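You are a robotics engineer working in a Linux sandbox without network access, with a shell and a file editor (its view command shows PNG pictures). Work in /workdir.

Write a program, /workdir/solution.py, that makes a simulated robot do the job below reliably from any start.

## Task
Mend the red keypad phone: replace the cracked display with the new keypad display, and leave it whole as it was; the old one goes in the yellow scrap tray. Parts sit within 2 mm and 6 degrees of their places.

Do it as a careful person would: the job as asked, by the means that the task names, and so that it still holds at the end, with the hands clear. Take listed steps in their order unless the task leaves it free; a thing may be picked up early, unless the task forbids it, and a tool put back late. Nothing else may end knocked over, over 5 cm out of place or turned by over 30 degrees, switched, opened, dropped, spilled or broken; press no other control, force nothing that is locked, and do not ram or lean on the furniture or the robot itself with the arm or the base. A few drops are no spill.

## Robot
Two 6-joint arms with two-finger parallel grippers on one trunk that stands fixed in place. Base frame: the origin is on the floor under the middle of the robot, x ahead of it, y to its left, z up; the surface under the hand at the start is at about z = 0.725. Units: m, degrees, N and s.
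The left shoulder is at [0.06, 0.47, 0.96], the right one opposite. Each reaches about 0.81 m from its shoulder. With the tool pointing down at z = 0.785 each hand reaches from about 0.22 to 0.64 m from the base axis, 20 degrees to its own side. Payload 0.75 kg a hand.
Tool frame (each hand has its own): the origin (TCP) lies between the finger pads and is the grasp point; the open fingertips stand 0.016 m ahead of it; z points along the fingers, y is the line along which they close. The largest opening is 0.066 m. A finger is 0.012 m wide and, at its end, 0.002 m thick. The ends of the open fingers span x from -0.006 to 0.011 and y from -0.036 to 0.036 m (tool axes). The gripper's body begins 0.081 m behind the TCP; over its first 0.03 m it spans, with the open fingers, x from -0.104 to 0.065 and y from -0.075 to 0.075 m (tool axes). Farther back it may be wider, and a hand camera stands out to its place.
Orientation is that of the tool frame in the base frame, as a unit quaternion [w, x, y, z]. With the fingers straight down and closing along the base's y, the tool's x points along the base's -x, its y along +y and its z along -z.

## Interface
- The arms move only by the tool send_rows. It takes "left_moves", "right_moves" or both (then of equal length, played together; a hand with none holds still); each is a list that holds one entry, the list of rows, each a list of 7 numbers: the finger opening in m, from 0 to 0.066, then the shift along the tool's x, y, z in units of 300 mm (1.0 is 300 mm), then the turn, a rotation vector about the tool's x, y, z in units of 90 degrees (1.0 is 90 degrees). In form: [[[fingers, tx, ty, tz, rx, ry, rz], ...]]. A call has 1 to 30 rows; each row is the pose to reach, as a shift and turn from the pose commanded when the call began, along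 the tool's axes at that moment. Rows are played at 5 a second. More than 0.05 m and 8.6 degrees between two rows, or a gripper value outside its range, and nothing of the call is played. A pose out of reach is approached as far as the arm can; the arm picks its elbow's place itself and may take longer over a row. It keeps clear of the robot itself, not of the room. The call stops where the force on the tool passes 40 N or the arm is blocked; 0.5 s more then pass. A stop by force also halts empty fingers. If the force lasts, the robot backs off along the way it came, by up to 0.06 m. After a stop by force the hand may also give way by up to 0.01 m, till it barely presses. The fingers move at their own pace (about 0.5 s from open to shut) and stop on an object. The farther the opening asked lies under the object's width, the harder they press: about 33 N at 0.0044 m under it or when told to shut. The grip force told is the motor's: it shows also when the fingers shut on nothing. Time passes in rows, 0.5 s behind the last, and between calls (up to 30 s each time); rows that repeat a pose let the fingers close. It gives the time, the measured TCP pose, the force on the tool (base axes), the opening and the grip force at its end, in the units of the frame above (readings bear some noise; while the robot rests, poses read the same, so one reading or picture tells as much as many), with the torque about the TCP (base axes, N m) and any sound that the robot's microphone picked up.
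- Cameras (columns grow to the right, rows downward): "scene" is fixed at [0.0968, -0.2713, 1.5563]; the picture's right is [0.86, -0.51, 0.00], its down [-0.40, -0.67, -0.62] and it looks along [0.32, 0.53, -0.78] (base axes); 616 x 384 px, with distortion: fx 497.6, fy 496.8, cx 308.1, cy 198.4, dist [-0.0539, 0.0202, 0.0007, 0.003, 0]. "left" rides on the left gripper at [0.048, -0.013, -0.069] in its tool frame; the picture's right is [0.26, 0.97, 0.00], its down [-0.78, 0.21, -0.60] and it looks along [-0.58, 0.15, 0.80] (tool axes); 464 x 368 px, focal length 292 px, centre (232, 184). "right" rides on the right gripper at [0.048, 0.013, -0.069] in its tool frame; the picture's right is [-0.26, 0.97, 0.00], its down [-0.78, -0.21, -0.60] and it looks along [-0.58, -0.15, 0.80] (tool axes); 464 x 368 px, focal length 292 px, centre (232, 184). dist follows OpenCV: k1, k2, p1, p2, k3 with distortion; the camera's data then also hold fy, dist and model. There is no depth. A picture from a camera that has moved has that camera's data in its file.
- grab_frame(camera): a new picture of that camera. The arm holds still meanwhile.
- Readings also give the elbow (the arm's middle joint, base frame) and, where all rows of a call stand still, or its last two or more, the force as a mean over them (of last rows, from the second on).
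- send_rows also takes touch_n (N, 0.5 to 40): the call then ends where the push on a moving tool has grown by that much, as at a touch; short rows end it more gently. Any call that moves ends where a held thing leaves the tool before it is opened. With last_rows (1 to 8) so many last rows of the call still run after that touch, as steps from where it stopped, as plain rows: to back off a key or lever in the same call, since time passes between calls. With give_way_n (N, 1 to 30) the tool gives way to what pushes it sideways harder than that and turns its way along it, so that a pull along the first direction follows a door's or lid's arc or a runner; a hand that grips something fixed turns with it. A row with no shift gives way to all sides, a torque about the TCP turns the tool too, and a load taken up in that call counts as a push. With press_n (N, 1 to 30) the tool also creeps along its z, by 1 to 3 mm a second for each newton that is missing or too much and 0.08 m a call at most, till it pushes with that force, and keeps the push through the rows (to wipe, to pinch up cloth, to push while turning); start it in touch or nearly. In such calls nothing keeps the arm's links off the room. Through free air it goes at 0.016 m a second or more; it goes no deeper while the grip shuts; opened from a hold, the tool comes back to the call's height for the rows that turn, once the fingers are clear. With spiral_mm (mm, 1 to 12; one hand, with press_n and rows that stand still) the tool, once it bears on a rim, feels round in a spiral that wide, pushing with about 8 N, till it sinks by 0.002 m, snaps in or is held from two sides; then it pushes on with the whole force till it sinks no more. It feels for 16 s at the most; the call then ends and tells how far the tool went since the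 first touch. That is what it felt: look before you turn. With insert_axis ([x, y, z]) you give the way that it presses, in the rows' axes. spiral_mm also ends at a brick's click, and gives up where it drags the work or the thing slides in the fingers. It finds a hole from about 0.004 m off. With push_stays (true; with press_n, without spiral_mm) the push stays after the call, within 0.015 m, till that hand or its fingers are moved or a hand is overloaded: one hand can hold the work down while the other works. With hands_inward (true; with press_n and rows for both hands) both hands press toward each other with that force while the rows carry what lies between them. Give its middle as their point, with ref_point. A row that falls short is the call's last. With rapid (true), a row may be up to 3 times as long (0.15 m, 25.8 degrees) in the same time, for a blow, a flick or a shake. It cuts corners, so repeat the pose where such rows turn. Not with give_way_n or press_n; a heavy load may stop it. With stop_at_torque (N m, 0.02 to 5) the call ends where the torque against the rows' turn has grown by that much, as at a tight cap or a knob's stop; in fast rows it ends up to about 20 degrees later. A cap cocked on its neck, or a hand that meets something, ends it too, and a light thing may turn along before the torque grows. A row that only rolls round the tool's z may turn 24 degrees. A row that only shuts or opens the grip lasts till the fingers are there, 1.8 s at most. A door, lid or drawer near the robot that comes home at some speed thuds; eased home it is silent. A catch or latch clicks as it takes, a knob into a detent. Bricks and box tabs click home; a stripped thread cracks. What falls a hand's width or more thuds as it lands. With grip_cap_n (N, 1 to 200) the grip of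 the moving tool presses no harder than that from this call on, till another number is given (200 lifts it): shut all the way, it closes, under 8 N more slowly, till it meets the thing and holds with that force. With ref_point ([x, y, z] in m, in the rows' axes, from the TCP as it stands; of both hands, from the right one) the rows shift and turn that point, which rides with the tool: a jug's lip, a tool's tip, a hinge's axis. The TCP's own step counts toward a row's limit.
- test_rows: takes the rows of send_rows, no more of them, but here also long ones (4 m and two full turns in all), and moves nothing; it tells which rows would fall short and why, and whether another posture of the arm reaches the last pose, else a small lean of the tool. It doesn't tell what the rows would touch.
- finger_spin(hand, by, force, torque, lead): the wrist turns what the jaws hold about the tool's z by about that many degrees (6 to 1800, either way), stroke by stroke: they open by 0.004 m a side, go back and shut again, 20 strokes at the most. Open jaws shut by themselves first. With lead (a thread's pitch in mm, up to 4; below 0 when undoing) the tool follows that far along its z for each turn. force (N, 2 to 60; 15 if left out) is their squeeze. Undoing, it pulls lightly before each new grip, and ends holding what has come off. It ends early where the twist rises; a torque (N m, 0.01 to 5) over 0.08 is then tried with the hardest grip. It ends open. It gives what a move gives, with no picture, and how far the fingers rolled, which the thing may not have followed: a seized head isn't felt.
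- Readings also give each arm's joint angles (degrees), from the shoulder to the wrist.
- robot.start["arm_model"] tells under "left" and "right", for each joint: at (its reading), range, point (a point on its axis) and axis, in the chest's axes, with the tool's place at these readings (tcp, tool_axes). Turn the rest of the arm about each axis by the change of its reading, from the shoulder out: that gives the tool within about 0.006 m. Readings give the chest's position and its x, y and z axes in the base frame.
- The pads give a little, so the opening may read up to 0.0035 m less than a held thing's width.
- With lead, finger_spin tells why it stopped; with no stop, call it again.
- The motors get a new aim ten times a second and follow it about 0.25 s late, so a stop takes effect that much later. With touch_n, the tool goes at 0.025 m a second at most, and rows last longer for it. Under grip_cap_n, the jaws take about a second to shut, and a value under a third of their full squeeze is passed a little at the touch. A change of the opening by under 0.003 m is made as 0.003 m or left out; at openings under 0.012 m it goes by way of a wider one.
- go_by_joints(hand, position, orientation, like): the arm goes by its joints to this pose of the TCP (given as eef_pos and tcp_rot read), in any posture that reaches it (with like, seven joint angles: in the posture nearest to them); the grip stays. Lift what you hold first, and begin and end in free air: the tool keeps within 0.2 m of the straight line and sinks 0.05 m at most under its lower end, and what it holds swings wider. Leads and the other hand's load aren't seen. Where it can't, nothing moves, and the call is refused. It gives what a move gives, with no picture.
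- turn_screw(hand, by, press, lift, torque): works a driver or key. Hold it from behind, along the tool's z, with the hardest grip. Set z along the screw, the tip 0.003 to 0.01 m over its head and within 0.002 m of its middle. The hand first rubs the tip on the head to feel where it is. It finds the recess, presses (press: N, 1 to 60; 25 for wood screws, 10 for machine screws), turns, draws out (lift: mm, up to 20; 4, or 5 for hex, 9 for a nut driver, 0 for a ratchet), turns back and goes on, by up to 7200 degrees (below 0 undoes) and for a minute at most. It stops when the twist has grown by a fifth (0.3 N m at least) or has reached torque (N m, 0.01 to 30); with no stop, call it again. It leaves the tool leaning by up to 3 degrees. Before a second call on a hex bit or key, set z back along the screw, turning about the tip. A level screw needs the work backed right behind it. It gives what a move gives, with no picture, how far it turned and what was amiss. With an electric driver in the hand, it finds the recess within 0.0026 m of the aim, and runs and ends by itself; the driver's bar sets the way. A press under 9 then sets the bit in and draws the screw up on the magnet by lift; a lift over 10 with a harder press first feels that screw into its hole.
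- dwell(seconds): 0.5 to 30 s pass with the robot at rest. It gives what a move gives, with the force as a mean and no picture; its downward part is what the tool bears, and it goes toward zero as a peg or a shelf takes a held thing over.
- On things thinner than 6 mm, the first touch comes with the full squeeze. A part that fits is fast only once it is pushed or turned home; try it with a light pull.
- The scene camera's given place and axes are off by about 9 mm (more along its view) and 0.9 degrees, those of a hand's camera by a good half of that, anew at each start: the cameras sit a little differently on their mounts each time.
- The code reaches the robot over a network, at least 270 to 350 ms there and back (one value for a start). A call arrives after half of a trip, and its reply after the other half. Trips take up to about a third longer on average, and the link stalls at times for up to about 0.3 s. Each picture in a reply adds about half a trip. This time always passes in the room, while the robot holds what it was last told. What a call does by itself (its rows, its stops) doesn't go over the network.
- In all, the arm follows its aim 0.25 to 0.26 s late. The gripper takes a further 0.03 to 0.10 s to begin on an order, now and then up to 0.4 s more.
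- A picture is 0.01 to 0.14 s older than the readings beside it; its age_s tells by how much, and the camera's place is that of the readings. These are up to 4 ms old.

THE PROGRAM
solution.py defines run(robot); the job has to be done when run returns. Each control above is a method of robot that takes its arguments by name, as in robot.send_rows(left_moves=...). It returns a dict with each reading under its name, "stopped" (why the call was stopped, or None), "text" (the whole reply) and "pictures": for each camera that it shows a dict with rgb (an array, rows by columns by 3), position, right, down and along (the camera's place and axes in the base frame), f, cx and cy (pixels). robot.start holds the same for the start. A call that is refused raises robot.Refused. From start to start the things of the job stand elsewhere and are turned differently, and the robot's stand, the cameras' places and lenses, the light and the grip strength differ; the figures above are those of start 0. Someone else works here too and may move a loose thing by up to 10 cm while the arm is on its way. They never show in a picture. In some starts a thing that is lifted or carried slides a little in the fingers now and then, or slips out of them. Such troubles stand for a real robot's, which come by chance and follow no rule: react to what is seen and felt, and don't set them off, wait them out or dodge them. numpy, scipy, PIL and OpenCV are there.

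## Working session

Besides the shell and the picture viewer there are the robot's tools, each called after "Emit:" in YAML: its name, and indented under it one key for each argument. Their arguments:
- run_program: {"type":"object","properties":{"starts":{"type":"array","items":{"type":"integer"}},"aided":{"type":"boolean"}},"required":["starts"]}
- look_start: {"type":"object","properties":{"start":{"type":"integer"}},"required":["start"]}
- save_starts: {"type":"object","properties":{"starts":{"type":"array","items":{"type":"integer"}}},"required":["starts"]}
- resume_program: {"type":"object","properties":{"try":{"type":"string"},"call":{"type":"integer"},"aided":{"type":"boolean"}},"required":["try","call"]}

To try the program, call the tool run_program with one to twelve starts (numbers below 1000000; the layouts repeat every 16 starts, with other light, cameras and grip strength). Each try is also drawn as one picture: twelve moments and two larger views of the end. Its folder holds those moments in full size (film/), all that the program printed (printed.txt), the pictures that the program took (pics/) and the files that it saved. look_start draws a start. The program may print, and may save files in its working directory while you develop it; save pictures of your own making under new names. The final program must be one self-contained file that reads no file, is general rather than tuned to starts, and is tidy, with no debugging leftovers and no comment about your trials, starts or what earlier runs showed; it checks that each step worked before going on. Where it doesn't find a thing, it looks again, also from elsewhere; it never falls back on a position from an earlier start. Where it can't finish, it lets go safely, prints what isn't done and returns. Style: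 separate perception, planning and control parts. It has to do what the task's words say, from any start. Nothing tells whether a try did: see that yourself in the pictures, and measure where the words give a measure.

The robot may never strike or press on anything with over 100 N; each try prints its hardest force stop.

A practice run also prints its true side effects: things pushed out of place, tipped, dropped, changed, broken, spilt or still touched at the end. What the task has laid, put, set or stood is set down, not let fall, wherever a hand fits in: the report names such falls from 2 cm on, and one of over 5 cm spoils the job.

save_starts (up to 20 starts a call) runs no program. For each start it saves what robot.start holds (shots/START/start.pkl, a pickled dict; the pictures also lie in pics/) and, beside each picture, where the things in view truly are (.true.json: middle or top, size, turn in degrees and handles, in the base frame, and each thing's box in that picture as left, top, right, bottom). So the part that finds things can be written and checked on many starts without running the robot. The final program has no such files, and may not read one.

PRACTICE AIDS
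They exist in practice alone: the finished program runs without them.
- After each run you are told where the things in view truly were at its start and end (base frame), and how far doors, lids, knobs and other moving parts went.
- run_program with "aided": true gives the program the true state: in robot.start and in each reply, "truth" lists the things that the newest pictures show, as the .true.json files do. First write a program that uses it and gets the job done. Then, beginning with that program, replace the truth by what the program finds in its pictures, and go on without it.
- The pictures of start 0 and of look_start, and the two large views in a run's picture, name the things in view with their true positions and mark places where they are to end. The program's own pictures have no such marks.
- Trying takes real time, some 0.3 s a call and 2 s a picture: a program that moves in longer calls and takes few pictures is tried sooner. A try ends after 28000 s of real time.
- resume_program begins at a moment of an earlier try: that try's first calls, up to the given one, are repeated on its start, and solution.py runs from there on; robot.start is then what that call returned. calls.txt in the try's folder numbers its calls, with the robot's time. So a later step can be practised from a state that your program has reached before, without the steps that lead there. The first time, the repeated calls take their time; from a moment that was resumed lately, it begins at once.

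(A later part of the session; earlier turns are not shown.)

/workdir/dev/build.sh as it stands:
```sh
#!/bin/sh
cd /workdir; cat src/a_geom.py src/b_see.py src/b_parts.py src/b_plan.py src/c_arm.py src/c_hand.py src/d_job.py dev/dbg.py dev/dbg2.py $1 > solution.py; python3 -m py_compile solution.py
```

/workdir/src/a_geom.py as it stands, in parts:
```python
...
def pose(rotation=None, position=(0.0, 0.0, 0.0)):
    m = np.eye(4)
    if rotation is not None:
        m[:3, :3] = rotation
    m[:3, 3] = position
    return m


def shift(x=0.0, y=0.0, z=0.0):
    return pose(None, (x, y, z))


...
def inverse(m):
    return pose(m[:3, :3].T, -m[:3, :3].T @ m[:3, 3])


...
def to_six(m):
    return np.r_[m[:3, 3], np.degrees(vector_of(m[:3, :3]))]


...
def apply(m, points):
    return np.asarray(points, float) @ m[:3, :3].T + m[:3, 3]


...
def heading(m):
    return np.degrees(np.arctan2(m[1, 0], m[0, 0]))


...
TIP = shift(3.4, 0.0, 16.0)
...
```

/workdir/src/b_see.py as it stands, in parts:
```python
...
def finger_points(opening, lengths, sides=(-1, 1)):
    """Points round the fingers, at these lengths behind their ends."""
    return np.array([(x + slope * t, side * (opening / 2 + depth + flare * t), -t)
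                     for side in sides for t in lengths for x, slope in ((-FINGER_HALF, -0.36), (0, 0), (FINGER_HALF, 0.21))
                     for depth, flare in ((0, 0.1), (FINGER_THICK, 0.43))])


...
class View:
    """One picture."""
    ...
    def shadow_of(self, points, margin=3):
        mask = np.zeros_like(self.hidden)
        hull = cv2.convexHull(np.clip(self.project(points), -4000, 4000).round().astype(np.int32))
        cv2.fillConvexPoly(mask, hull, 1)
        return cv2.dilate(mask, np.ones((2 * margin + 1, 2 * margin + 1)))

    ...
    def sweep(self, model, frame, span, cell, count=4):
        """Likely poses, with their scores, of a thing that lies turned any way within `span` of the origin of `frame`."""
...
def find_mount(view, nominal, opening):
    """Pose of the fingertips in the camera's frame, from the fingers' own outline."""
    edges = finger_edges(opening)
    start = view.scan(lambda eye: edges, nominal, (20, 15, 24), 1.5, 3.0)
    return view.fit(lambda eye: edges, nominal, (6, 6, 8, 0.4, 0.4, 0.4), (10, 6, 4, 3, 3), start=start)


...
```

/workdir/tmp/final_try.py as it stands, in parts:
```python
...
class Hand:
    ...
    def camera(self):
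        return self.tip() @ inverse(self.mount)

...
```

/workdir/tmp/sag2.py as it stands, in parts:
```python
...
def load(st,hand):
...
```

```bash
cd /workdir; cat > tmp/sv1.py <<'E'
exec(open('/workdir/dev/off.py').read())
import json
TABLE_HEIGHT=727.0
res={}
for s in range(300,420):
    st=pickle.load(open(f'shots/{s}/start.pkl','rb'))
    v=View(st['pictures']['scene'])
    found,score=v.sweep(phone_edges, inverse(v.camera) @ shift(450, 0, TABLE_HEIGHT), 320, 4.0)[0]
    w=v.camera@found
    tr=json.load(open(f'shots/{s}/pics/000_scene.true.json')); tr=tr if isinstance(tr,list) else list(tr.values())[0]
    vice=[t for t in tr if t['name']=='phone vice']
    err=np.hypot(*(w[:2,3]-np.array(vice[0]['middle'][:2])*1000)) if vice else -1
    row={'score':score,'err':err,'yaw':heading(w)}
    for h in ('left','right'):
        p=st['pictures'][h]; v=View(p)
        q=st[h+'_tcp_rot']; tip=pose(Rotation.from_quat([*q[1:],q[0]]).as_matrix(),np.array(st[h+'_eef_pos'])*1000)@TIP
        nominal=inverse(v.camera)@tip; op=st[h+'_opening']*1000
        m=find_mount(v,nominal,op)
        mask=np.zeros_like(v.hidden)
        for side in (-1,1): mask|=v.shadow_of(apply(m.pose,finger_points(op,(3,25),[side])),0)
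        mask=cv2.erode(mask,np.ones((7,7)))>0
        rgb=p['rgb'].astype(np.float32); col=np.median(rgb[mask],0)
        g=rgb.mean(2); noise=np.median(np.abs(g-cv2.medianBlur(g,5))[mask])
        row[h]=dict(off=to_six(inverse(nominal)@m.pose),share=m.share,col=col,noise=noise,mean=rgb.mean((0,1)),sat=(rgb.max(2)>250).mean())
    res[s]=row
pickle.dump(res,open('tmp/sv.pkl','wb'))
E
time python3 tmp/sv1.py; cat > tmp/sv2.py <<'E'
import pickle,numpy as np
np.set_printoptions(precision=2,suppress=True,linewidth=150)
r=pickle.load(open('/workdir/tmp/sv.pkl','rb'))
print('scene low',[(s,round(float(x['score']),2),int(x['err']),int(x['yaw'])) for s,x in sorted(r.items(),key=lambda k:k[1]['score'])[:10]])
print('scene err',[(s,round(float(x['score']),2),int(x['err']),int(x['yaw'])) for s,x in sorted(r.items(),key=lambda k:-k[1]['err'])[:6]])
print('yaw',[(s,int(x['yaw'])) for s,x in r.items() if abs(x['yaw'])>10])
work=lambda s:'right' if s%16 in (2,4,8,9,13) else 'left'
def top(name,f,n=5):
    v=sorted(((float(f(x[work(s)])),s) for s,x in r.items())); print(name,[(s,round(a,2)) for a,s in v[:n]],'med %.2f'%v[len(v)//2][0],[(s,round(a,2)) for a,s in v[-n:]])
top('share',lambda c:c['share']); top('x',lambda c:c['off'][0]); top('y',lambda c:c['off'][1]); top('z',lambda c:c['off'][2])
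top('B/R',lambda c:c['col'][2]/c['col'][0]); top('G/RB',lambda c:2*c['col'][1]/(c['col'][0]+c['col'][2])); top('bright',lambda c:c['mean'].mean()); top('finger',lambda c:c['col'].mean()); top('noise',lambda c:c['noise']); top('sat',lambda c:c['sat']*100)
E
python3 tmp/sv2.py
```

```text
Traceback (most recent call last):
  File "/workdir/tmp/sv1.py", line 11, in <module>
    vice=[t for t in tr if t['name']=='phone vice']
                     ^^
TypeError: 'float' object is not iterable

real	0m1.354s
user	0m0.833s
sys	0m0.117s
Traceback (most recent call last):
  File "/workdir/tmp/sv2.py", line 3, in <module>
    r=pickle.load(open('/workdir/tmp/sv.pkl','rb'))
                  ~~~~^^^^^^^^^^^^^^^^^^^^^^^^^^^^
FileNotFoundError: [Errno 2] No such file or directory: '/workdir/tmp/sv.pkl'
```

```bash
cd /workdir && head -c 400 shots/300/pics/000_scene.true.json; sed -i "s/tr=tr if isinstance(tr,list) else list(tr.values())\[0\]/tr=[x for x in tr.values() if isinstance(x,list)][0]/" tmp/sv1.py; time python3 tmp/sv1.py && python3 tmp/sv2.py
```

```text
{"time_s": 0.0, "things": [{"name": "new keypad display", "centre": [0.418, 0.075, 0.738], "size": [0.036, 0.051, 0.005], "yaw": -90.0, "tilt": 0, "foot_top_z": [0.736, 0.741], "box": [354, 231, 381, 248]}, {"name": "grey keypad", "centre": [0.393, 0.17, 0.763], "size": [0.038, 0.046, 0.005], "yaw": -90.0, "tilt": 0, "foot_top_z": [0.76, 0.765], "box": [359, 257, 383, 273]}, {"name": "keypad phoneTraceback (most recent call last):
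  File "/workdir/tmp/sv1.py", line 12, in <module>
    err=np.hypot(*(w[:2,3]-np.array(vice[0]['middle'][:2])*1000)) if vice else -1
                                    ~~~~~~~^^^^^^^^^^
KeyError: 'middle'

real	0m0.656s
user	0m0.744s
sys	0m0.052s
```

```bash
cd /workdir && sed -i "s/\['middle'\]/['centre']/" tmp/sv1.py; time python3 tmp/sv1.py && python3 tmp/sv2.py
```

```text
scene low [(381, 0.55, 20, 0), (305, 0.69, 17, 0), (400, 0.78, 15, 0), (373, 0.85, 32, 0), (411, 0.85, 12, 0), (328, 0.88, 13, 0), (397, 0.89, 14, 0), (301, 0.89, 10, 0), (339, 0.9, 5, 0), (413, 0.91, 18, 0)]
scene err [(325, 0.98, 44, 0), (419, 0.98, 37, 0), (358, 0.96, 35, 0), (387, 0.91, 32, 0), (376, 0.98, 32, 0), (373, 0.85, 32, 0)]
yaw []
share [(323, 0.84), (384, 0.88), (333, 0.9), (397, 0.91), (339, 0.91)] med 0.98 [(408, 1.0), (410, 1.0), (411, 1.0), (415, 1.0), (418, 1.0)]
x [(410, -14.53), (346, -10.76), (308, -9.32), (323, -9.03), (367, -8.51)] med -0.63 [(360, 8.99), (356, 9.5), (399, 9.92), (320, 10.16), (355, 16.05)]
y [(354, -8.11), (379, -6.59), (418, -6.1), (394, -5.85), (377, -5.37)] med 0.08 [(328, 6.12), (367, 6.27), (381, 6.78), (341, 7.21), (319, 7.43)]
z [(305, -13.35), (355, -12.65), (384, -11.36), (372, -11.04), (331, -10.99)] med -0.55 [(390, 9.86), (395, 10.29), (377, 10.42), (359, 10.69), (415, 13.75)]
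B/R [(364, 0.67), (392, 0.68), (342, 0.69), (395, 0.69), (344, 0.7)] med 0.83 [(396, 1.0), (401, 1.0), (414, 1.0), (323, 1.03), (387, 1.03)]
G/RB [(312, 0.97), (348, 0.97), (392, 0.98), (340, 0.98), (339, 0.98)] med 1.03 [(411, 1.09), (363, 1.09), (347, 1.1), (391, 1.1), (309, 1.12)]
bright [(397, 74.76), (358, 77.01), (386, 77.83), (338, 77.89), (392, 79.21)] med 98.70 [(302, 116.26), (321, 116.64), (416, 117.64), (382, 127.23), (390, 130.46)]
finger [(335, 22.67), (358, 23.33), (392, 23.33), (313, 24.0), (342, 24.67)] med 33.33 [(302, 43.33), (370, 43.33), (390, 45.67), (325, 47.33), (382, 49.0)]
noise [(348, 0.33), (301, 0.33), (330, 0.33), (336, 0.33), (337, 0.33)] med 0.67 [(324, 1.33), (350, 1.33), (368, 1.33), (369, 1.33), (399, 1.67)]
sat [(311, 0.0), (313, 0.0), (318, 0.0), (326, 0.0), (328, 0.0)] med 0.10 [(377, 5.21), (360, 5.48), (321, 6.4), (389, 7.82), (390, 9.25)]
real	2m0.880s
user	1m42.569s
sys	0m11.431s
```

```bash
cd /workdir && dev/build.sh dev/m0.py
```

```text
(no output)
```

Emit:
run_program:
  starts: [381,355,410,323,384,397,392,390,382,389,399,309]
  aided: true

```text
start 381: the program ran to its end; ended at 577 s after 396 calls; force stops 0; side effects: none; picture: runs/090_start381/film.png
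truly, at the start (base frame, m): new keypad display middle [0.417, -0.125, 0.738], turned -90.0 degrees; grey keypad middle [0.392, -0.03, 0.763], turned -90.0 degrees; keypad phone body middle [0.42, -0.03, 0.753], turned -90.0 degrees; steel display bezel middle [0.441, -0.03, 0.76], turned -90.0 degrees; red front cover middle [0.42, -0.03, 0.76], turned -90.0 degrees; cracked display middle [0.441, -0.03, 0.758], turned -90.0 degrees; scrap top [0.331, -0.156, 0.733], turned -179.0 degrees; phone vice middle [0.42, -0.03, 0.742], turned -90.0 degrees; green repair mat middle [0.42, -0.03, 0.73], turned -90.0 degrees; yellow scrap tray middle [0.331, -0.156, 0.74], turned -179.0 degrees; spare battery middle [0.6, 0.065, 0.727], turned -84.0 degrees; spare battery middle [0.612, -0.02, 0.727], turned -93.0 degrees; charger switch middle [0.575, -0.35, 0.747], turned to -12.0 degrees (shut -12.0, open 12.0); red screwdriver middle [0.62, -0.187, 0.732], turned -86.0 degrees; spare battery middle [0.624, -0.105, 0.727], turned -88.0 degrees; battery charger middle [0.62, -0.32, 0.737], turned -90.0 degrees
truly, at the end (base frame, m): new keypad display middle [0.441, -0.03, 0.758], turned -90.0 degrees; grey keypad middle [0.392, -0.03, 0.763], turned -90.0 degrees; keypad phone body middle [0.42, -0.03, 0.753], turned -90.0 degrees; steel display bezel middle [0.441, -0.03, 0.76], turned -90.0 degrees; red front cover middle [0.42, -0.03, 0.76], turned -90.0 degrees; cracked display middle [0.333, -0.153, 0.735], turned -154.0 degrees; scrap top [0.331, -0.156, 0.733], turned -179.0 degrees; charger switch middle [0.575, -0.35, 0.747], turned to -12.0 degrees (shut -12.0, open 12.0); yellow scrap tray middle [0.331, -0.156, 0.74], turned -179.0 degrees; battery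 charger middle [0.62, -0.32, 0.737], turned -90.0 degrees; red screwdriver middle [0.62, -0.187, 0.732], turned -86.0 degrees; stand rest middle [0.703, 0.392, 0.764], turned to 0.0 degrees (shut -15.0, open 30.0); phone vice middle [0.42, -0.03, 0.742], turned -90.0 degrees; cleaning brush middle [0.68, 0.475, 0.735], turned -136.0 degrees; green repair mat middle [0.42, -0.03, 0.73], turned -90.0 degrees
truly, parts that move: charger switch turns from -12 (shut) to 12 (open) degrees: -12 at the start, -12 to -12 on the way, -12 at the end; stand rest turns from -15 (shut) to 30 (open) degrees: 0 at the start, 0 to 0 on the way, 0 at the end
trouble: no hand can lay the new display aside

start 355: the program ran to its end; ended at 434 s after 290 calls; force stops 0; side effects: none; picture: runs/090_start355/film.png
truly, at the start (base frame, m): new keypad display middle [0.367, 0.075, 0.738], turned -90.0 degrees; grey keypad middle [0.342, 0.17, 0.763], turned -90.0 degrees; keypad phone body middle [0.37, 0.17, 0.753], turned -90.0 degrees; steel display bezel middle [0.391, 0.17, 0.76], turned -90.0 degrees; red front cover middle [0.37, 0.17, 0.76], turned -90.0 degrees; cracked display middle [0.391, 0.17, 0.758], turned -90.0 degrees; scrap top [0.345, -0.014, 0.733], turned -102.0 degrees; yellow scrap tray middle [0.345, -0.014, 0.74], turned -102.0 degrees; phone vice middle [0.37, 0.17, 0.742], turned -90.0 degrees; green repair mat middle [0.37, 0.17, 0.73], turned -90.0 degrees; charger switch middle [0.525, -0.15, 0.747], turned to -12.0 degrees (shut -12.0, open 12.0); red screwdriver middle [0.57, 0.013, 0.732], turned -86.0 degrees; battery charger middle [0.57, -0.12, 0.737], turned -90.0 degrees; spare battery middle [0.574, 0.095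, 0.727], turned -88.0 degrees; spare battery middle [0.562, 0.18, 0.727], turned -93.0 degrees; spare battery middle [0.55, 0.265, 0.727], turned -84.0 degrees
truly, at the end (base frame, m): new keypad display middle [0.391, 0.17, 0.758], turned -90.0 degrees; grey keypad middle [0.342, 0.17, 0.763], turned -90.0 degrees; keypad phone body middle [0.37, 0.17, 0.753], turned -90.0 degrees; steel display bezel middle [0.391, 0.17, 0.76], turned -91.0 degrees; red front cover middle [0.37, 0.17, 0.76], turned -90.0 degrees; cracked display middle [0.342, -0.015, 0.735], turned -90.0 degrees; phone vice middle [0.37, 0.17, 0.742], turned -90.0 degrees; heat knob middle [0.563, -0.457, 0.761], turned to 0.0 degrees (shut 0.0, open 120.0); green repair mat middle [0.37, 0.17, 0.73], turned -90.0 degrees; spare battery middle [0.55, 0.265, 0.727], turned -84.0 degrees; charger switch middle [0.525, -0.15, 0.747], turned to -12.0 degrees (shut -12.0, open 12.0); spare battery middle [0.562, 0.18, 0.727], turned -93.0 degrees; battery charger middle [0.57, -0.12, 0.737], turned -90.0 degrees; yellow cleaning sponge middle [0.665, 0.215, 0.733]; yellow scrap tray middle [0.345, -0.014, 0.74], turned -102.0 degrees; spare battery middle [0.574, 0.095, 0.727], turned -88.0 degrees
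truly, parts that move: charger switch turns from -12 (shut) to 12 (open) degrees: -12 at the start, -12 to -12 on the way, -12 at the end; heat knob turns from 0 (shut) to 120 (open) degrees: 0 at the start, 0 to 0 on the way, 0 at the end

start 410: the program ran to its end; ended at 458 s after 323 calls; force stops 0; side effects: none; picture: runs/090_start410/film.png
truly, at the start (base frame, m): new keypad display middle [0.517, 0.025, 0.738], turned -90.0 degrees; grey keypad middle [0.492, 0.12, 0.763], turned -90.0 degrees; keypad phone body middle [0.52, 0.12, 0.753], turned -90.0 degrees; steel display bezel middle [0.541, 0.12, 0.76], turned -90.0 degrees; red front cover middle [0.52, 0.12, 0.76], turned -90.0 degrees; cracked display middle [0.541, 0.12, 0.758], turned -90.0 degrees; scrap top [0.52, -0.06, 0.733], turned -90.0 degrees; yellow scrap tray middle [0.52, -0.06, 0.74], turned -90.0 degrees; phone vice middle [0.52, 0.12, 0.742], turned -90.0 degrees; green repair mat middle [0.52, 0.12, 0.73], turned -90.0 degrees; charger switch middle [0.675, -0.2, 0.747], turned to -12.0 degrees (shut -12.0, open 12.0); spare battery middle [0.7, 0.215, 0.727], turned -84.0 degrees
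truly, at the end (base frame, m): new keypad display middle [0.541, 0.12, 0.758], turned -90.0 degrees; grey keypad middle [0.492, 0.12, 0.763], turned -90.0 degrees; keypad phone body middle [0.52, 0.12, 0.753], turned -90.0 degrees; steel display bezel middle [0.541, 0.12, 0.76], turned -90.0 degrees; red front cover middle [0.52, 0.12, 0.76], turned -90.0 degrees; cracked display middle [0.522, -0.064, 0.735], turned -126.0 degrees; scrap top [0.52, -0.06, 0.733], turned -90.0 degrees; phone vice middle [0.52, 0.12, 0.742], turned -90.0 degrees; green repair mat middle [0.52, 0.12, 0.73], turned -90.0 degrees; yellow scrap tray middle [0.52, -0.06, 0.74], turned -90.0 degrees; charger switch middle [0.675, -0.2, 0.747], turned to -12.0 degrees (shut -12.0, open 12.0)
truly, parts that move: charger switch turns from -12 (shut) to 12 (open) degrees: -12 at the start, -12 to -12 on the way, -12 at the end

start 323: the program ran to its end; ended at 516 s after 348 calls; force stops 0; side effects: none; picture: runs/090_start323/film.png
truly, at the start (base frame, m): new keypad display middle [0.368, 0.075, 0.738], turned -90.0 degrees; grey keypad middle [0.343, 0.17, 0.763], turned -90.0 degrees; keypad phone body middle [0.37, 0.17, 0.753], turned -90.0 degrees; steel display bezel middle [0.392, 0.17, 0.76], turned -90.0 degrees; red front cover middle [0.37, 0.17, 0.76], turned -90.0 degrees; cracked display middle [0.392, 0.17, 0.758], turned -90.0 degrees; scrap top [0.345, -0.014, 0.733], turned -102.0 degrees; yellow scrap tray middle [0.345, -0.014, 0.74], turned -102.0 degrees; charger switch middle [0.525, -0.15, 0.747], turned to -12.0 degrees (shut -12.0, open 12.0); phone vice middle [0.37, 0.17, 0.742], turned -90.0 degrees; red screwdriver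 middle [0.57, 0.013, 0.732], turned -86.0 degrees; green repair mat middle [0.37, 0.17, 0.73], turned -90.0 degrees; battery charger middle [0.57, -0.12, 0.737], turned -90.0 degrees; spare battery middle [0.55, 0.265, 0.727], turned -84.0 degrees; spare battery middle [0.574, 0.095, 0.727], turned -88.0 degrees; spare battery middle [0.562, 0.18, 0.727], turned -93.0 degrees
truly, at the end (base frame, m): new keypad display middle [0.391, 0.17, 0.758], turned -90.0 degrees; grey keypad middle [0.342, 0.17, 0.763], turned -90.0 degrees; keypad phone body middle [0.37, 0.17, 0.753], turned -90.0 degrees; steel display bezel middle [0.392, 0.17, 0.76], turned -91.0 degrees; red front cover middle [0.37, 0.17, 0.76], turned -90.0 degrees; cracked display middle [0.344, -0.016, 0.735], turned -89.0 degrees; scrap top [0.345, -0.014, 0.733], turned -102.0 degrees; phone vice middle [0.37, 0.17, 0.742], turned -90.0 degrees; heat knob middle [0.563, -0.457, 0.761], turned to 0.0 degrees (shut 0.0, open 120.0); green repair mat middle [0.37, 0.17, 0.73], turned -90.0 degrees; spare battery middle [0.55, 0.265, 0.727], turned -84.0 degrees; charger switch middle [0.525, -0.15, 0.747], turned to -12.0 degrees (shut -12.0, open 12.0); spare battery middle [0.562, 0.18, 0.727], turned -93.0 degrees; battery charger middle [0.57, -0.12, 0.737], turned -90.0 degrees; stand rest middle [0.653, 0.592, 0.764], turned to 0.0 degrees (shut -15.0, open 30.0); yellow cleaning sponge middle [0.665, 0.215, 0.733]
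truly, parts that move: charger switch turns from -12 (shut) to 12 (open) degrees: -12 at the start, -12 to -12 on the way, -12 at the end; stand rest turns from -15 (shut) to 30 (open) degrees: 0 at the start, 0 to 0 on the way, 0 at the end; heat knob turns from 0 (shut) to 120 (open) degrees: 0 at the start, 0 to 0 on the way, 0 at the end
trouble: a move ended early (stopped in row 6 (left hand): the held thing left the tool; the commanded pose is now the measured one)

start 384: the program ran to its end; ended at 387 s after 273 calls; force stops 0; side effects: none; picture: runs/090_start384/film.png
truly, at the start (base frame, m): new keypad display middle [0.368, 0.075, 0.738], turned -90.0 degrees; grey keypad middle [0.343, 0.17, 0.763], turned -90.0 degrees; keypad phone body middle [0.37, 0.17, 0.753], turned -90.0 degrees; steel display bezel middle [0.392, 0.17, 0.76], turned -90.0 degrees; red front cover middle [0.37, 0.17, 0.76], turned -90.0 degrees; cracked display middle [0.392, 0.17, 0.758], turned -90.0 degrees; scrap top [0.37, -0.01, 0.733], turned -90.0 degrees; phone vice middle [0.37, 0.17, 0.742], turned -90.0 degrees; spare battery middle [0.55, 0.265, 0.727], turned -84.0 degrees; green repair mat middle [0.37, 0.17, 0.73], turned -90.0 degrees; yellow scrap tray middle [0.37, -0.01, 0.74], turned -90.0 degrees; spare battery middle [0.562, 0.18, 0.727], turned -93.0 degrees; yellow cleaning sponge middle [0.665, 0.215, 0.733]; spare battery middle [0.574, 0.095, 0.727], turned -88.0 degrees; charger switch middle [0.525, -0.15, 0.747], turned to -12.0 degrees (shut -12.0, open 12.0); stand rest middle [0.653, 0.592, 0.764], turned to 0.0 degrees (shut -15.0, open 30.0)
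truly, at the end (base frame, m): new keypad display middle [0.391, 0.17, 0.758], turned -90.0 degrees; grey keypad middle [0.342, 0.17, 0.763], turned -90.0 degrees; keypad phone body middle [0.37, 0.17, 0.753], turned -90.0 degrees; steel display bezel middle [0.391, 0.17, 0.76], turned -90.0 degrees; red front cover middle [0.37, 0.17, 0.76], turned -90.0 degrees; cracked display middle [0.371, -0.011, 0.735], turned -138.0 degrees; scrap top [0.37, -0.01, 0.733], turned -90.0 degrees; phone vice middle [0.37, 0.17, 0.742], turned -90.0 degrees; green repair mat middle [0.37, 0.17, 0.73], turned -90.0 degrees; heat knob middle [0.563, -0.457, 0.761], turned to 0.0 degrees (shut 0.0, open 120.0); spare battery middle [0.55, 0.265, 0.727], turned -84.0 degrees; spare battery middle [0.562, 0.18, 0.727], turned -93.0 degrees; battery charger middle [0.57, -0.12, 0.737], turned -90.0 degrees; yellow cleaning sponge middle [0.665, 0.215, 0.733]; yellow scrap tray middle [0.37, -0.01, 0.74], turned -90.0 degrees; spare battery middle [0.574, 0.095, 0.727], turned -88.0 degrees
truly, parts that move: charger switch turns from -12 (shut) to 12 (open) degrees: -12 at the start, -12 to -12 on the way, -12 at the end; stand rest turns from -15 (shut) to 30 (open) degrees: 0 at the start, 0 to 0 on the way, 0 at the end; heat knob turns from 0 (shut) to 120 (open) degrees: 0 at the start, 0 to 0 on the way, 0 at the end

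start 397: the program ran to its end; ended at 530 s after 392 calls; force stops 0; side effects: none; picture: runs/090_start397/film.png
truly, at the start (base frame, m): new keypad display middle [0.417, -0.125, 0.738], turned -90.0 degrees; grey keypad middle [0.392, -0.03, 0.763], turned -90.0 degrees; keypad phone body middle [0.42, -0.03, 0.753], turned -90.0 degrees; red front cover middle [0.42, -0.03, 0.76], turned -90.0 degrees; cracked display middle [0.441, -0.03, 0.758], turned -90.0 degrees; scrap top [0.331, -0.156, 0.733], turned -179.0 degrees; charger switch middle [0.575, -0.35, 0.747], turned to -12.0 degrees (shut -12.0, open 12.0); phone vice middle [0.42, -0.03, 0.742], turned -90.0 degrees; battery charger middle [0.62, -0.32, 0.737], turned -90.0 degrees; green repair mat middle [0.42, -0.03, 0.73], turned -90.0 degrees; red screwdriver middle [0.62, -0.187, 0.732], turned -86.0 degrees; yellow scrap tray middle [0.331, -0.156, 0.74], turned -179.0 degrees; spare battery middle [0.624, -0.105, 0.727], turned -88.0 degrees; spare battery middle [0.6, 0.065, 0.727], turned -84.0 degrees; spare battery middle [0.612, -0.02, 0.727], turned -93.0 degrees; battery charger cord middle [0.779, -0.312, 0.734]
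truly, at the end (base frame, m): new keypad display middle [0.441, -0.03, 0.758], turned -90.0 degrees; grey keypad middle [0.392, -0.03, 0.763], turned -90.0 degrees; keypad phone body middle [0.42, -0.03, 0.753], turned -90.0 degrees; red front cover middle [0.42, -0.03, 0.76], turned -90.0 degrees; cracked display middle [0.33, -0.154, 0.735], turned -155.0 degrees; scrap top [0.331, -0.156, 0.733], turned -179.0 degrees; charger switch middle [0.575, -0.35, 0.747], turned to -12.0 degrees (shut -12.0, open 12.0); yellow scrap tray middle [0.331, -0.156, 0.74], turned -179.0 degrees; battery charger middle [0.62, -0.32, 0.737], turned -90.0 degrees; red screwdriver middle [0.62, -0.187, 0.732], turned -86.0 degrees; stand rest middle [0.703, 0.392, 0.764], turned to 0.0 degrees (shut -15.0, open 30.0); phone vice middle [0.42, -0.03, 0.742], turned -90.0 degrees; cleaning brush middle [0.68, 0.475, 0.735], turned -136.0 degrees; green repair mat middle [0.42, -0.03, 0.73], turned -90.0 degrees
truly, parts that move: charger switch turns from -12 (shut) to 12 (open) degrees: -12 at the start, -12 to -12 on the way, -12 at the end; stand rest turns from -15 (shut) to 30 (open) degrees: 0 at the start, 0 to 0 on the way, 0 at the end
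trouble: no hand can lay the new display aside

start 392: the program ran to its end; ended at 470 s after 309 calls; force stops 0; side effects: none; picture: runs/090_start392/film.png
truly, at the start (base frame, m): new keypad display middle [0.367, -0.125, 0.738], turned -90.0 degrees; grey keypad middle [0.342, -0.03, 0.763], turned -90.0 degrees; keypad phone body middle [0.37, -0.03, 0.753], turned -90.0 degrees; steel display bezel middle [0.391, -0.03, 0.76], turned -90.0 degrees; red front cover middle [0.37, -0.03, 0.76], turned -90.0 degrees; cracked display middle [0.391, -0.03, 0.758], turned -90.0 degrees; scrap top [0.37, -0.21, 0.733], turned -90.0 degrees; charger switch middle [0.525, -0.35, 0.747], turned to -12.0 degrees (shut -12.0, open 12.0); phone vice middle [0.37, -0.03, 0.742], turned -90.0 degrees; green repair mat middle [0.37, -0.03, 0.73], turned -90.0 degrees; battery charger middle [0.57, -0.32, 0.737], turned -90.0 degrees; yellow scrap tray middle [0.37, -0.21, 0.74], turned -90.0 degrees; spare battery middle [0.55, 0.065, 0.727], turned -84.0 degrees; red screwdriver middle [0.57, -0.187, 0.732], turned -86.0 degrees; spare battery middle [0.562, -0.02, 0.727], turned -93.0 degrees; battery charger cord middle [0.729, -0.312, 0.734]
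truly, at the end (base frame, m): new keypad display middle [0.391, -0.03, 0.758], turned -90.0 degrees; grey keypad middle [0.342, -0.03, 0.763], turned -90.0 degrees; keypad phone body middle [0.37, -0.03, 0.753], turned -90.0 degrees; steel display bezel middle [0.391, -0.03, 0.76], turned -90.0 degrees; red front cover middle [0.37, -0.03, 0.76], turned -90.0 degrees; cracked display middle [0.372, -0.209, 0.735], turned -138.0 degrees; scrap top [0.37, -0.21, 0.733], turned -90.0 degrees; yellow scrap tray middle [0.37, -0.21, 0.74], turned -90.0 degrees; charger switch middle [0.525, -0.35, 0.747], turned to -12.0 degrees (shut -12.0, open 12.0); battery charger middle [0.57, -0.32, 0.737], turned -90.0 degrees; stand rest middle [0.653, 0.392, 0.764], turned to 0.0 degrees (shut -15.0, open 30.0); red screwdriver middle [0.57, -0.187, 0.732], turned -86.0 degrees; cleaning brush middle [0.63, 0.475, 0.735], turned -136.0 degrees; green circuit board middle [0.656, 0.459, 0.726], turned -103.0 degrees; phone stand middle [0.672, 0.38, 0.74], turned -152.0 degrees; black cover plate middle [0.638, 0.538, 0.726], turned -111.0 degrees
truly, parts that move: charger switch turns from -12 (shut) to 12 (open) degrees: -12 at the start, -12 to -12 on the way, -12 at the end; stand rest turns from -15 (shut) to 30 (open) degrees: 0 at the start, 0 to 0 on the way, 0 at the end

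start 390: the program ran to its end; ended at 437 s after 311 calls; force stops 0; side effects: none; picture: runs/090_start390/film.png
truly, at the start (base frame, m): new keypad display middle [0.417, -0.025, 0.738], turned -90.0 degrees; grey keypad middle [0.392, 0.07, 0.763], turned -90.0 degrees; keypad phone body middle [0.42, 0.07, 0.753], turned -90.0 degrees; steel display bezel middle [0.441, 0.07, 0.76], turned -90.0 degrees; red front cover middle [0.42, 0.07, 0.76], turned -90.0 degrees; cracked display middle [0.441, 0.07, 0.758], turned -90.0 degrees; scrap top [0.325, -0.052, 0.733], turned 5.0 degrees; yellow scrap tray middle [0.325, -0.052, 0.74], turned 5.0 degrees; phone vice middle [0.42, 0.07, 0.742], turned -90.0 degrees; green repair mat middle [0.42, 0.07, 0.73], turned -90.0 degrees; spare battery middle [0.6, 0.165, 0.727], turned -84.0 degrees; charger switch middle [0.575, -0.25, 0.747], turned to -12.0 degrees (shut -12.0, open 12.0); red screwdriver middle [0.62, -0.087, 0.732], turned -86.0 degrees; spare battery middle [0.612, 0.08, 0.727], turned -93.0 degrees; battery charger middle [0.62, -0.22, 0.737], turned -90.0 degrees; spare battery middle [0.624, -0.005, 0.727], turned -88.0 degrees
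truly, at the end (base frame, m): new keypad display middle [0.441, 0.07, 0.758], turned -90.0 degrees; grey keypad middle [0.392, 0.07, 0.763], turned -90.0 degrees; keypad phone body middle [0.42, 0.07, 0.753], turned -90.0 degrees; steel display bezel middle [0.441, 0.07, 0.76], turned -90.0 degrees; red front cover middle [0.42, 0.07, 0.76], turned -90.0 degrees; cracked display middle [0.324, -0.05, 0.735], turned -174.0 degrees; scrap top [0.325, -0.052, 0.733], turned 5.0 degrees; charger switch middle [0.575, -0.25, 0.747], turned to -12.0 degrees (shut -12.0, open 12.0); heat knob middle [0.613, -0.557, 0.761], turned to 0.0 degrees (shut 0.0, open 120.0); phone vice middle [0.42, 0.07, 0.742], turned -90.0 degrees; green repair mat middle [0.42, 0.07, 0.73], turned -90.0 degrees; battery charger middle [0.62, -0.22, 0.737], turned -90.0 degrees; yellow scrap tray middle [0.325, -0.052, 0.74], turned 5.0 degrees; spare battery middle [0.6, 0.165, 0.727], turned -84.0 degrees; stand rest middle [0.703, 0.492, 0.764], turned to 0.0 degrees (shut -15.0, open 30.0)
truly, parts that move: charger switch turns from -12 (shut) to 12 (open) degrees: -12 at the start, -12 to -12 on the way, -12 at the end; stand rest turns from -15 (shut) to 30 (open) degrees: 0 at the start, 0 to 0 on the way, 0 at the end; heat knob turns from 0 (shut) to 120 (open) degrees: 0 at the start, 0 to 0 on the way, 0 at the end

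start 382: the program ran to its end; ended at 482 s after 325 calls; force stops 0; side effects: none; picture: runs/090_start382/film.png
truly, at the start (base frame, m): new keypad display middle [0.467, -0.025, 0.738], turned -90.0 degrees; grey keypad middle [0.443, 0.07, 0.763], turned -90.0 degrees; keypad phone body middle [0.47, 0.07, 0.753], turned -90.0 degrees; red front cover middle [0.47, 0.07, 0.76], turned -90.0 degrees; cracked display middle [0.492, 0.07, 0.758], turned -90.0 degrees; scrap top [0.47, -0.11, 0.733], turned -90.0 degrees; phone vice middle [0.47, 0.07, 0.742], turned -90.0 degrees; green repair mat middle [0.47, 0.07, 0.73], turned -90.0 degrees; yellow scrap tray middle [0.47, -0.11, 0.74], turned -90.0 degrees; spare battery middle [0.65, 0.165, 0.727], turned -84.0 degrees; spare battery middle [0.662, 0.08, 0.727], turned -93.0 degrees; charger switch middle [0.625, -0.25, 0.747], turned to -12.0 degrees (shut -12.0, open 12.0)
truly, at the end (base frame, m): new keypad display middle [0.491, 0.071, 0.758], turned -90.0 degrees; grey keypad middle [0.442, 0.07, 0.763], turned -90.0 degrees; steel display bezel middle [0.491, 0.07, 0.76], turned -90.0 degrees; red front cover middle [0.47, 0.07, 0.76], turned -90.0 degrees; cracked display middle [0.474, -0.113, 0.735], turned -138.0 degrees; scrap top [0.47, -0.11, 0.733], turned -90.0 degrees; yellow scrap tray middle [0.47, -0.11, 0.74], turned -90.0 degrees; charger switch middle [0.625, -0.25, 0.747], turned to -12.0 degrees (shut -12.0, open 12.0); phone vice middle [0.47, 0.07, 0.742], turned -90.0 degrees; green repair mat middle [0.47, 0.07, 0.73], turned -90.0 degrees; heat knob middle [0.663, -0.557, 0.761], turned to 0.0 degrees (shut 0.0, open 120.0); battery charger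 middle [0.67, -0.22, 0.737], turned -90.0 degrees
truly, parts that move: charger switch turns from -12 (shut) to 12 (open) degrees: -12 at the start, -12 to -12 on the way, -12 at the end; heat knob turns from 0 (shut) to 120 (open) degrees: 0 at the start, 0 to 0 on the way, 0 at the end; stand rest turns from -15 (shut) to 30 (open) degrees: 0 at the start, 0 to 0 on the way, 0 at the end

start 389: the program ran to its end; ended at 473 s after 324 calls; force stops 0; side effects: none; picture: runs/090_start389/film.png
truly, at the start (base frame, m): new keypad display middle [0.367, 0.025, 0.738], turned -90.0 degrees; grey keypad middle [0.342, 0.12, 0.763], turned -90.0 degrees; keypad phone body middle [0.37, 0.12, 0.753], turned -90.0 degrees; steel display bezel middle [0.391, 0.12, 0.76], turned -90.0 degrees; red front cover middle [0.37, 0.12, 0.76], turned -90.0 degrees; cracked display middle [0.391, 0.12, 0.758], turned -90.0 degrees; scrap top [0.37, -0.06, 0.733], turned -90.0 degrees; yellow scrap tray middle [0.37, -0.06, 0.74], turned -90.0 degrees; phone vice middle [0.37, 0.12, 0.742], turned -90.0 degrees; green repair mat middle [0.37, 0.12, 0.73], turned -90.0 degrees; charger switch middle [0.525, -0.2, 0.747], turned to -12.0 degrees (shut -12.0, open 12.0); red screwdriver middle [0.57, -0.037, 0.732], turned -86.0 degrees; battery charger middle [0.57, -0.17, 0.737], turned -90.0 degrees; spare battery middle [0.55, 0.215, 0.727], turned -84.0 degrees; spare battery middle [0.574, 0.045, 0.727], turned -88.0 degrees; spare battery middle [0.562, 0.13, 0.727], turned -93.0 degrees
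truly, at the end (base frame, m): new keypad display middle [0.391, 0.12, 0.758], turned -90.0 degrees; grey keypad middle [0.342, 0.12, 0.763], turned -90.0 degrees; keypad phone body middle [0.37, 0.12, 0.753], turned -90.0 degrees; steel display bezel middle [0.391, 0.12, 0.76], turned -90.0 degrees; red front cover middle [0.37, 0.12, 0.76], turned -90.0 degrees; cracked display middle [0.373, -0.06, 0.735], turned -138.0 degrees; scrap top [0.37, -0.06, 0.733], turned -90.0 degrees; heat knob middle [0.563, -0.507, 0.761], turned to 0.0 degrees (shut 0.0, open 120.0); charger switch middle [0.525, -0.2, 0.747], turned to -12.0 degrees (shut -12.0, open 12.0); phone vice middle [0.37, 0.12, 0.742], turned -90.0 degrees; green repair mat middle [0.37, 0.12, 0.73], turned -90.0 degrees; spare battery middle [0.55, 0.215, 0.727], turned -84.0 degrees; battery charger middle [0.57, -0.17, 0.737], turned -90.0 degrees; yellow scrap tray middle [0.37, -0.06, 0.74], turned -90.0 degrees; stand rest middle [0.653, 0.542, 0.764], turned to 0.0 degrees (shut -15.0, open 30.0); spare battery middle [0.562, 0.13, 0.727], turned -93.0 degrees
truly, parts that move: charger switch turns from -12 (shut) to 12 (open) degrees: -12 at the start, -12 to -12 on the way, -12 at the end; stand rest turns from -15 (shut) to 30 (open) degrees: 0 at the start, 0 to 0 on the way, 0 at the end; heat knob turns from 0 (shut) to 120 (open) degrees: 0 at the start, 0 to 0 on the way, 0 at the end

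start 399: the program ran to its end; ended at 420 s after 299 calls; force stops 0; side effects: none; picture: runs/090_start399/film.png
truly, at the start (base frame, m): new keypad display middle [0.467, -0.025, 0.738], turned -90.0 degrees; grey keypad middle [0.442, 0.07, 0.763], turned -90.0 degrees; keypad phone body middle [0.47, 0.07, 0.753], turned -90.0 degrees; steel display bezel middle [0.491, 0.07, 0.76], turned -90.0 degrees; red front cover middle [0.47, 0.07, 0.76], turned -90.0 degrees; cracked display middle [0.491, 0.07, 0.758], turned -90.0 degrees; scrap top [0.47, -0.11, 0.733], turned -90.0 degrees; yellow scrap tray middle [0.47, -0.11, 0.74], turned -90.0 degrees; phone vice middle [0.47, 0.07, 0.742], turned -90.0 degrees; green repair mat middle [0.47, 0.07, 0.73], turned -90.0 degrees; charger switch middle [0.625, -0.25, 0.747], turned to -12.0 degrees (shut -12.0, open 12.0)
truly, at the end (base frame, m): new keypad display middle [0.491, 0.07, 0.758], turned -90.0 degrees; grey keypad middle [0.442, 0.07, 0.763], turned -90.0 degrees; keypad phone body middle [0.47, 0.07, 0.753], turned -90.0 degrees; steel display bezel middle [0.491, 0.07, 0.76], turned -90.0 degrees; red front cover middle [0.47, 0.07, 0.76], turned -90.0 degrees; cracked display middle [0.475, -0.113, 0.735], turned -138.0 degrees; scrap top [0.47, -0.11, 0.733], turned -90.0 degrees; yellow scrap tray middle [0.47, -0.11, 0.74], turned -90.0 degrees; charger switch middle [0.625, -0.25, 0.747], turned to -12.0 degrees (shut -12.0, open 12.0); phone vice middle [0.47, 0.07, 0.742], turned -90.0 degrees; green repair mat middle [0.47, 0.07, 0.73], turned -90.0 degrees; heat knob middle [0.663, -0.557, 0.761], turned to 0.0 degrees (shut 0.0, open 120.0); battery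 charger middle [0.67, -0.22, 0.737], turned -90.0 degrees
truly, parts that move: charger switch turns from -12 (shut) to 12 (open) degrees: -12 at the start, -12 to -12 on the way, -12 at the end; heat knob turns from 0 (shut) to 120 (open) degrees: 0 at the start, 0 to 0 on the way, 0 at the end; stand rest turns from -15 (shut) to 30 (open) degrees: 0 at the start, 0 to 0 on the way, 0 at the end

start 309: the program ran to its end; ended at 456 s after 322 calls; force stops 0; side effects: none; picture: runs/090_start309/film.png
truly, at the start (base frame, m): new keypad display middle [0.367, 0.025, 0.738], turned -90.0 degrees; grey keypad middle [0.342, 0.12, 0.763], turned -90.0 degrees; keypad phone body middle [0.37, 0.12, 0.753], turned -90.0 degrees; steel display bezel middle [0.391, 0.12, 0.76], turned -90.0 degrees; red front cover middle [0.37, 0.12, 0.76], turned -90.0 degrees; cracked display middle [0.391, 0.12, 0.758], turned -90.0 degrees; scrap top [0.37, -0.06, 0.733], turned -90.0 degrees; phone vice middle [0.37, 0.12, 0.742], turned -90.0 degrees; green repair mat middle [0.37, 0.12, 0.73], turned -90.0 degrees; yellow scrap tray middle [0.37, -0.06, 0.74], turned -90.0 degrees; spare battery middle [0.55, 0.215, 0.727], turned -84.0 degrees; spare battery middle [0.562, 0.13, 0.727], turned -93.0 degrees; charger switch middle [0.525, -0.2, 0.747], turned to -12.0 degrees (shut -12.0, open 12.0); red screwdriver middle [0.57, -0.037, 0.732], turned -86.0 degrees; spare battery middle [0.574, 0.045, 0.727], turned -88.0 degrees; battery charger middle [0.57, -0.17, 0.737], turned -90.0 degrees
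truly, at the end (base frame, m): new keypad display middle [0.391, 0.12, 0.758], turned -90.0 degrees; grey keypad middle [0.342, 0.12, 0.763], turned -90.0 degrees; keypad phone body middle [0.37, 0.12, 0.753], turned -90.0 degrees; steel display bezel middle [0.392, 0.12, 0.76], turned -90.0 degrees; red front cover middle [0.37, 0.12, 0.76], turned -90.0 degrees; cracked display middle [0.367, -0.05, 0.735], turned -129.0 degrees; scrap top [0.37, -0.06, 0.733], turned -90.0 degrees; heat knob middle [0.563, -0.507, 0.761], turned to 0.0 degrees (shut 0.0, open 120.0); charger switch middle [0.525, -0.2, 0.747], turned to -12.0 degrees (shut -12.0, open 12.0); phone vice middle [0.37, 0.12, 0.742], turned -90.0 degrees; green repair mat middle [0.37, 0.12, 0.73], turned -90.0 degrees; spare battery middle [0.55, 0.215, 0.727], turned -84.0 degrees; small seal ring middle [0.571, 0.52, 0.727], turned -90.0 degrees; battery charger middle [0.57, -0.17, 0.737], turned -90.0 degrees; yellow scrap tray middle [0.37, -0.06, 0.74], turned -90.0 degrees; stand rest middle [0.653, 0.542, 0.764], turned to 0.0 degrees (shut -15.0, open 30.0)
truly, parts that move: charger switch turns from -12 (shut) to 12 (open) degrees: -12 at the start, -12 to -12 on the way, -12 at the end; stand rest turns from -15 (shut) to 30 (open) degrees: 0 at the start, 0 to 0 on the way, 0 at the end; heat knob turns from 0 (shut) to 120 (open) degrees: 0 at the start, 0 to 0 on the way, 0 at the end
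trouble: a move ended early (stopped in row 13 (left hand): the held thing left the tool; the commanded pose is now the measured one)
```

```bash
cd /workdir; for s in 381 397; do echo == $s; grep -E "^(STEP|PLAN|TROUBLE|END|USE)|spot.*new|new dis at" runs/090_start$s/log.txt | cut -c1-140 | head -40; done; echo == 309; grep -B8 -A22 TROUBLE runs/090_start309/log.txt | grep -v truth | cut -c1-150; grep -E "released|pressed" runs/090_start397/log.txt
```

```text
== 381
STEP 0 survey scrap tray call 0 t 0.0
USE right
STEP 1 survey new display call 10 t 15.2
   spot v004 new display edges False 1 (array([ -5., -95.,   8.,   0.,   1.,  -0.]), '0.76 0.76')
   spot v004 new display plain_edges False 1 (array([ -5., -95.,   8.,   0.,   1.,  -0.]), '0.76 0.76')
   spot v004 new display edges True 8 (array([ -5., -94.,   6.,   3.,   5.,   0.]), '0.81 0.81')
   spot v004 new display plain_edges True 11 (array([ -5., -94.,   6.,   3.,   5.,   0.]), '0.81 0.81')
STEP 2 take_off cover call 12 t 17.6
PLAN parking cover right pinch 0 lean 9 z 3.3 op 66 [  20. -152.    0.] cost 18.6 spare [58, 58, 54, 151] clear [95, 95, 98, 118] swing [48,
STEP 3 take_off keypad with the key board call 41 t 63.4
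PLAN parking keypad with the key board right pinch 0 lean 9 z 2.9 op 56 [ 60. -77.   0.] cost 8.7 spare [76, 76, 70, 74] clear [66, 66, 70, 
STEP 4 take_off bezel call 71 t 108.6
PLAN parking bezel right pinch 0 lean 27 z 2.5 op 59 [ 0. 78.  0.] cost 19.5 spare [83, 83, 78, 27] clear [100, 100, 102, 76] swing [48, 48,
STEP 5 scrap cracked display call 102 t 153.1
PLAN scrapping cracked display right pinch 0 lean 9 z 3.1 op 54 [ -93.49 -125.89  -76.79] cost 8.4 spare [44, 178] clear [119, 18] swing [48
STEP 6 fit new display call 131 t 195.2
PLAN parking cover right pinch 0 lean 9 z 3.3 op 59 [  30. -152.    0.] cost 12.9 spare [154, 147] clear [115, 126] swing [36, 35]
TROUBLE no hand can lay the new display aside
STEP 7 fit new display call 167 t 247.9
USE right
   spot v040 new display edges False 3 (array([ -1., -95.,   7.,  -0.,   1.,  -0.]), '1.00 1.00')
PLAN fitting new display right pinch 0 lean 15 z 3.6 op 47 [24.  0.  0.] cost 0.7 spare [148, 59, 52] clear [86, 111, 115] swing [43, 48, 48
    v041 new dis at [  0.04 -94.75   7.64  -0.11   0.59  -0.1 ] 1.00 187
    v042 new dis at [  0.35 -94.74   7.43  -0.13   0.48  -0.02] 0.98 184
    v043 new dis at [  0.29 -94.68   7.35  -0.16   0.33   0.02] 1.00 187
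    v044 new dis at [  0.44 -94.66   7.48   0.01   0.34  -0.05] 0.99 186
    v045 new dis at [  0.35 -95.08  19.22  -0.87  -0.06  -0.09] 0.99 147
STEP 8 fit bezel call 205 t 307.9
PLAN fitting bezel right pinch 0 lean 30 z 2.7 op 52 [24.  0.  0.] cost 20.2 spare [26, 88, 83] clear [76, 99, 101] swing [55, 48, 48]
STEP 9 fit keypad with the key board call 296 t 429.8
PLAN fitting keypad with the key board right pinch 0 lean 9 z 2.9 op 49 [-29.5   0.    0. ] cost 0.0 spare [74, 77, 70] clear [156, 66, 71] 
STEP 10 fit cover call 329 t 479.4
PLAN fitting cover right pinch 0 lean 9 z 3.3 op 59 [0. 0. 0.] cost 0.0 spare [149, 60, 55] clear [124, 95, 98] swing [35, 50, 50]
END DONE calls 396 real 424
== 397
STEP 0 survey scrap tray call 0 t 0.0
USE right
STEP 1 survey new display call 7 t 11.2
   spot v004 new display edges False 1 (array([ -3., -94.,   9.,   0.,   0.,  -0.]), '0.76 0.76')
   spot v004 new display plain_edges False 1 (array([ -3., -94.,   9.,   0.,   0.,  -0.]), '0.76 0.76')
   spot v004 new display edges True 8 (array([ -4., -94.,   7.,   3.,   5.,   1.]), '0.83 0.83')
STEP 2 take_off cover call 9 t 13.4
PLAN parking cover right pinch 0 lean 9 z 3.3 op 66 [  30. -152.    0.] cost 18.6 spare [61, 61, 56, 146] clear [94, 94, 97, 126] swing [48,
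STEP 3 take_off keypad with the key board call 56 t 75.8
PLAN parking keypad with the key board right pinch 0 lean 9 z 2.9 op 56 [ 60. -77.   0.] cost 8.7 spare [78, 78, 71, 77] clear [65, 65, 70, 
STEP 4 take_off bezel call 89 t 121.1
PLAN parking bezel right pinch 0 lean 27 z 2.5 op 59 [ 0. 78.  0.] cost 19.4 spare [84, 84, 79, 28] clear [99, 99, 101, 75] swing [48, 48, 4
STEP 5 scrap cracked display call 116 t 158.7
PLAN scrapping cracked display right pinch 0 lean 9 z 3.1 op 54 [ -92.2  -125.27  -76.84] cost 8.1 spare [45, 177] clear [119, 20] swing [47
STEP 6 fit new display call 145 t 197.7
TROUBLE no hand can lay the new display aside
STEP 7 fit new display call 146 t 200.6
USE right
   spot v032 new display edges False 2 (array([ -2., -95.,   9.,   0.,   1.,  -0.]), '0.97 0.97')
PLAN fitting new display right pinch 0 lean 15 z 3.6 op 47 [24.  0.  0.] cost 0.6 spare [149, 60, 53] clear [85, 111, 115] swing [42, 47, 47
    v033 new dis at [ -0.95 -95.39   8.63  -0.01   0.53  -0.02] 1.00 187
    v034 new dis at [ -1.   -95.61   8.77  -0.17   0.24  -0.  ] 1.00 187
    v035 new dis at [ -0.95 -95.74   8.89  -0.38   0.12  -0.01] 1.00 187
    v036 new dis at [ -0.93 -95.52   8.67  -0.48   0.15  -0.08] 1.00 187
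    v037 new dis at [  1.73 -94.38  22.88   1.55  -1.02   0.04] 1.00 147
STEP 8 fit bezel call 192 t 266.5
PLAN fitting bezel right pinch 0 lean 27 z 2.5 op 52 [24.  0.  0.] cost 16.6 spare [27, 85, 79] clear [77, 100, 103] swing [54, 47, 47]
STEP 9 fit keypad with the key board call 287 t 385.9
PLAN fitting keypad with the key board right pinch 0 lean 9 z 2.9 op 49 [-29.5   0.    0. ] cost 0.0 spare [78, 78, 72] clear [154, 65, 70] 
STEP 10 fit cover call 335 t 449.5
PLAN fitting cover right pinch 0 lean 9 z 3.3 op 59 [0. 0. 0.] cost 0.0 spare [150, 61, 57] clear [123, 94, 97] swing [35, 50, 50]
END DONE calls 392 real 403
== 309
        settle 1 [ 0.07  0.62 -0.09 -0.02 -0.05  0.22]
    v025 cracked off [ 0.1   0.02  0.09  0.33  0.33 -0.05] 0.97 182 / 1.00 250 dpred [-0.04  0.18 -0.02]
        before [ -0.01   0.81   3.46  -0.23 -15.33   0.33]
        lift [-0.11 -1.77 13.74 -0.21  0.02 -0.27] [ 1.5 -1.7 -1.1]
    v026 cracked off [ 0.26 -1.44 14.2  -0.27  0.44 -0.25] 0.89 134 / 1.00 172 dpred [ 0.07  0.05 -0.11]
        grasp [  0.72   0.02   3.7    0.05 -15.69   0.17] op 34.9 F [ 1.5 -1.7 -1.1]
        rise [ 0.09 -0.62  0.22 -0.12  0.   -0.02]
      TEXT ['stopped in row 13 (left hand): the held thing left the tool; the commanded pose is now the measured one']
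TROUBLE a move ended early (stopped in row 13 (left hand): the held thing left the tool; the commanded pose is now the measured one)
STEP 6 scrap cracked display call 121 t 172.9
        rise [-0.44  1.25 -1.73  0.25  0.02  0.01]
USE left
        travel [-0.17 -0.77  0.45  0.03  0.2  -0.06]
   bench [ 0.33 -0.07 -0.1  -0.02 -0.26 -0.  ] 1.00 249 [67, 67, 249, 249, 249]
        travel [ 0.07  3.25 -0.13  0.6   0.13  0.  ]
   spot v028 cracked display edges False 2 (array([   0., -171.,    5.,   -0.,   -0.,  -38.]), '0.99 0.99')
   TRUE cracked display [  -3. -170.    6.] yaw -39.0 tilt 0
STEP 7 fit new display call 127 t 184.1
PLAN fitting new display left pinch 0 lean 9 z 3.1 op 47 [24.  0.  0.] cost 0.0 spare [88, 148, 141] clear [30, 57, 62] swing [55, 46, 46]
        travel [-0.08  1.54 -0.39 -0.06  0.21  0.17]
    v029 new dis at [  0.72 -94.72   7.35  -0.02   0.93  -0.01] 1.00 187
    v030 new dis at [  0.65 -94.7    7.29  -0.06   0.89   0.08] 1.00 187
      released [ 0.14  0.02  0.09 -0.03] flush [0.42 0.37 0.42 0.37]
      released [1.22 1.05 1.49 1.33] flush [0.25 0.15 0.49 0.39]
      pressed 1.0499999999999998 [ 0.07 -0.07  0.28  0.15]
      released [ 0.11 -0.11  0.63  0.41] flush [0.45 0.1  0.46 0.11]
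      released [1.47 1.27 1.27 1.07] flush [ 0.08  0.31 -0.02  0.21]
      pressed 1.0499999999999998 [ 0.45  0.09  0.29 -0.07]
```

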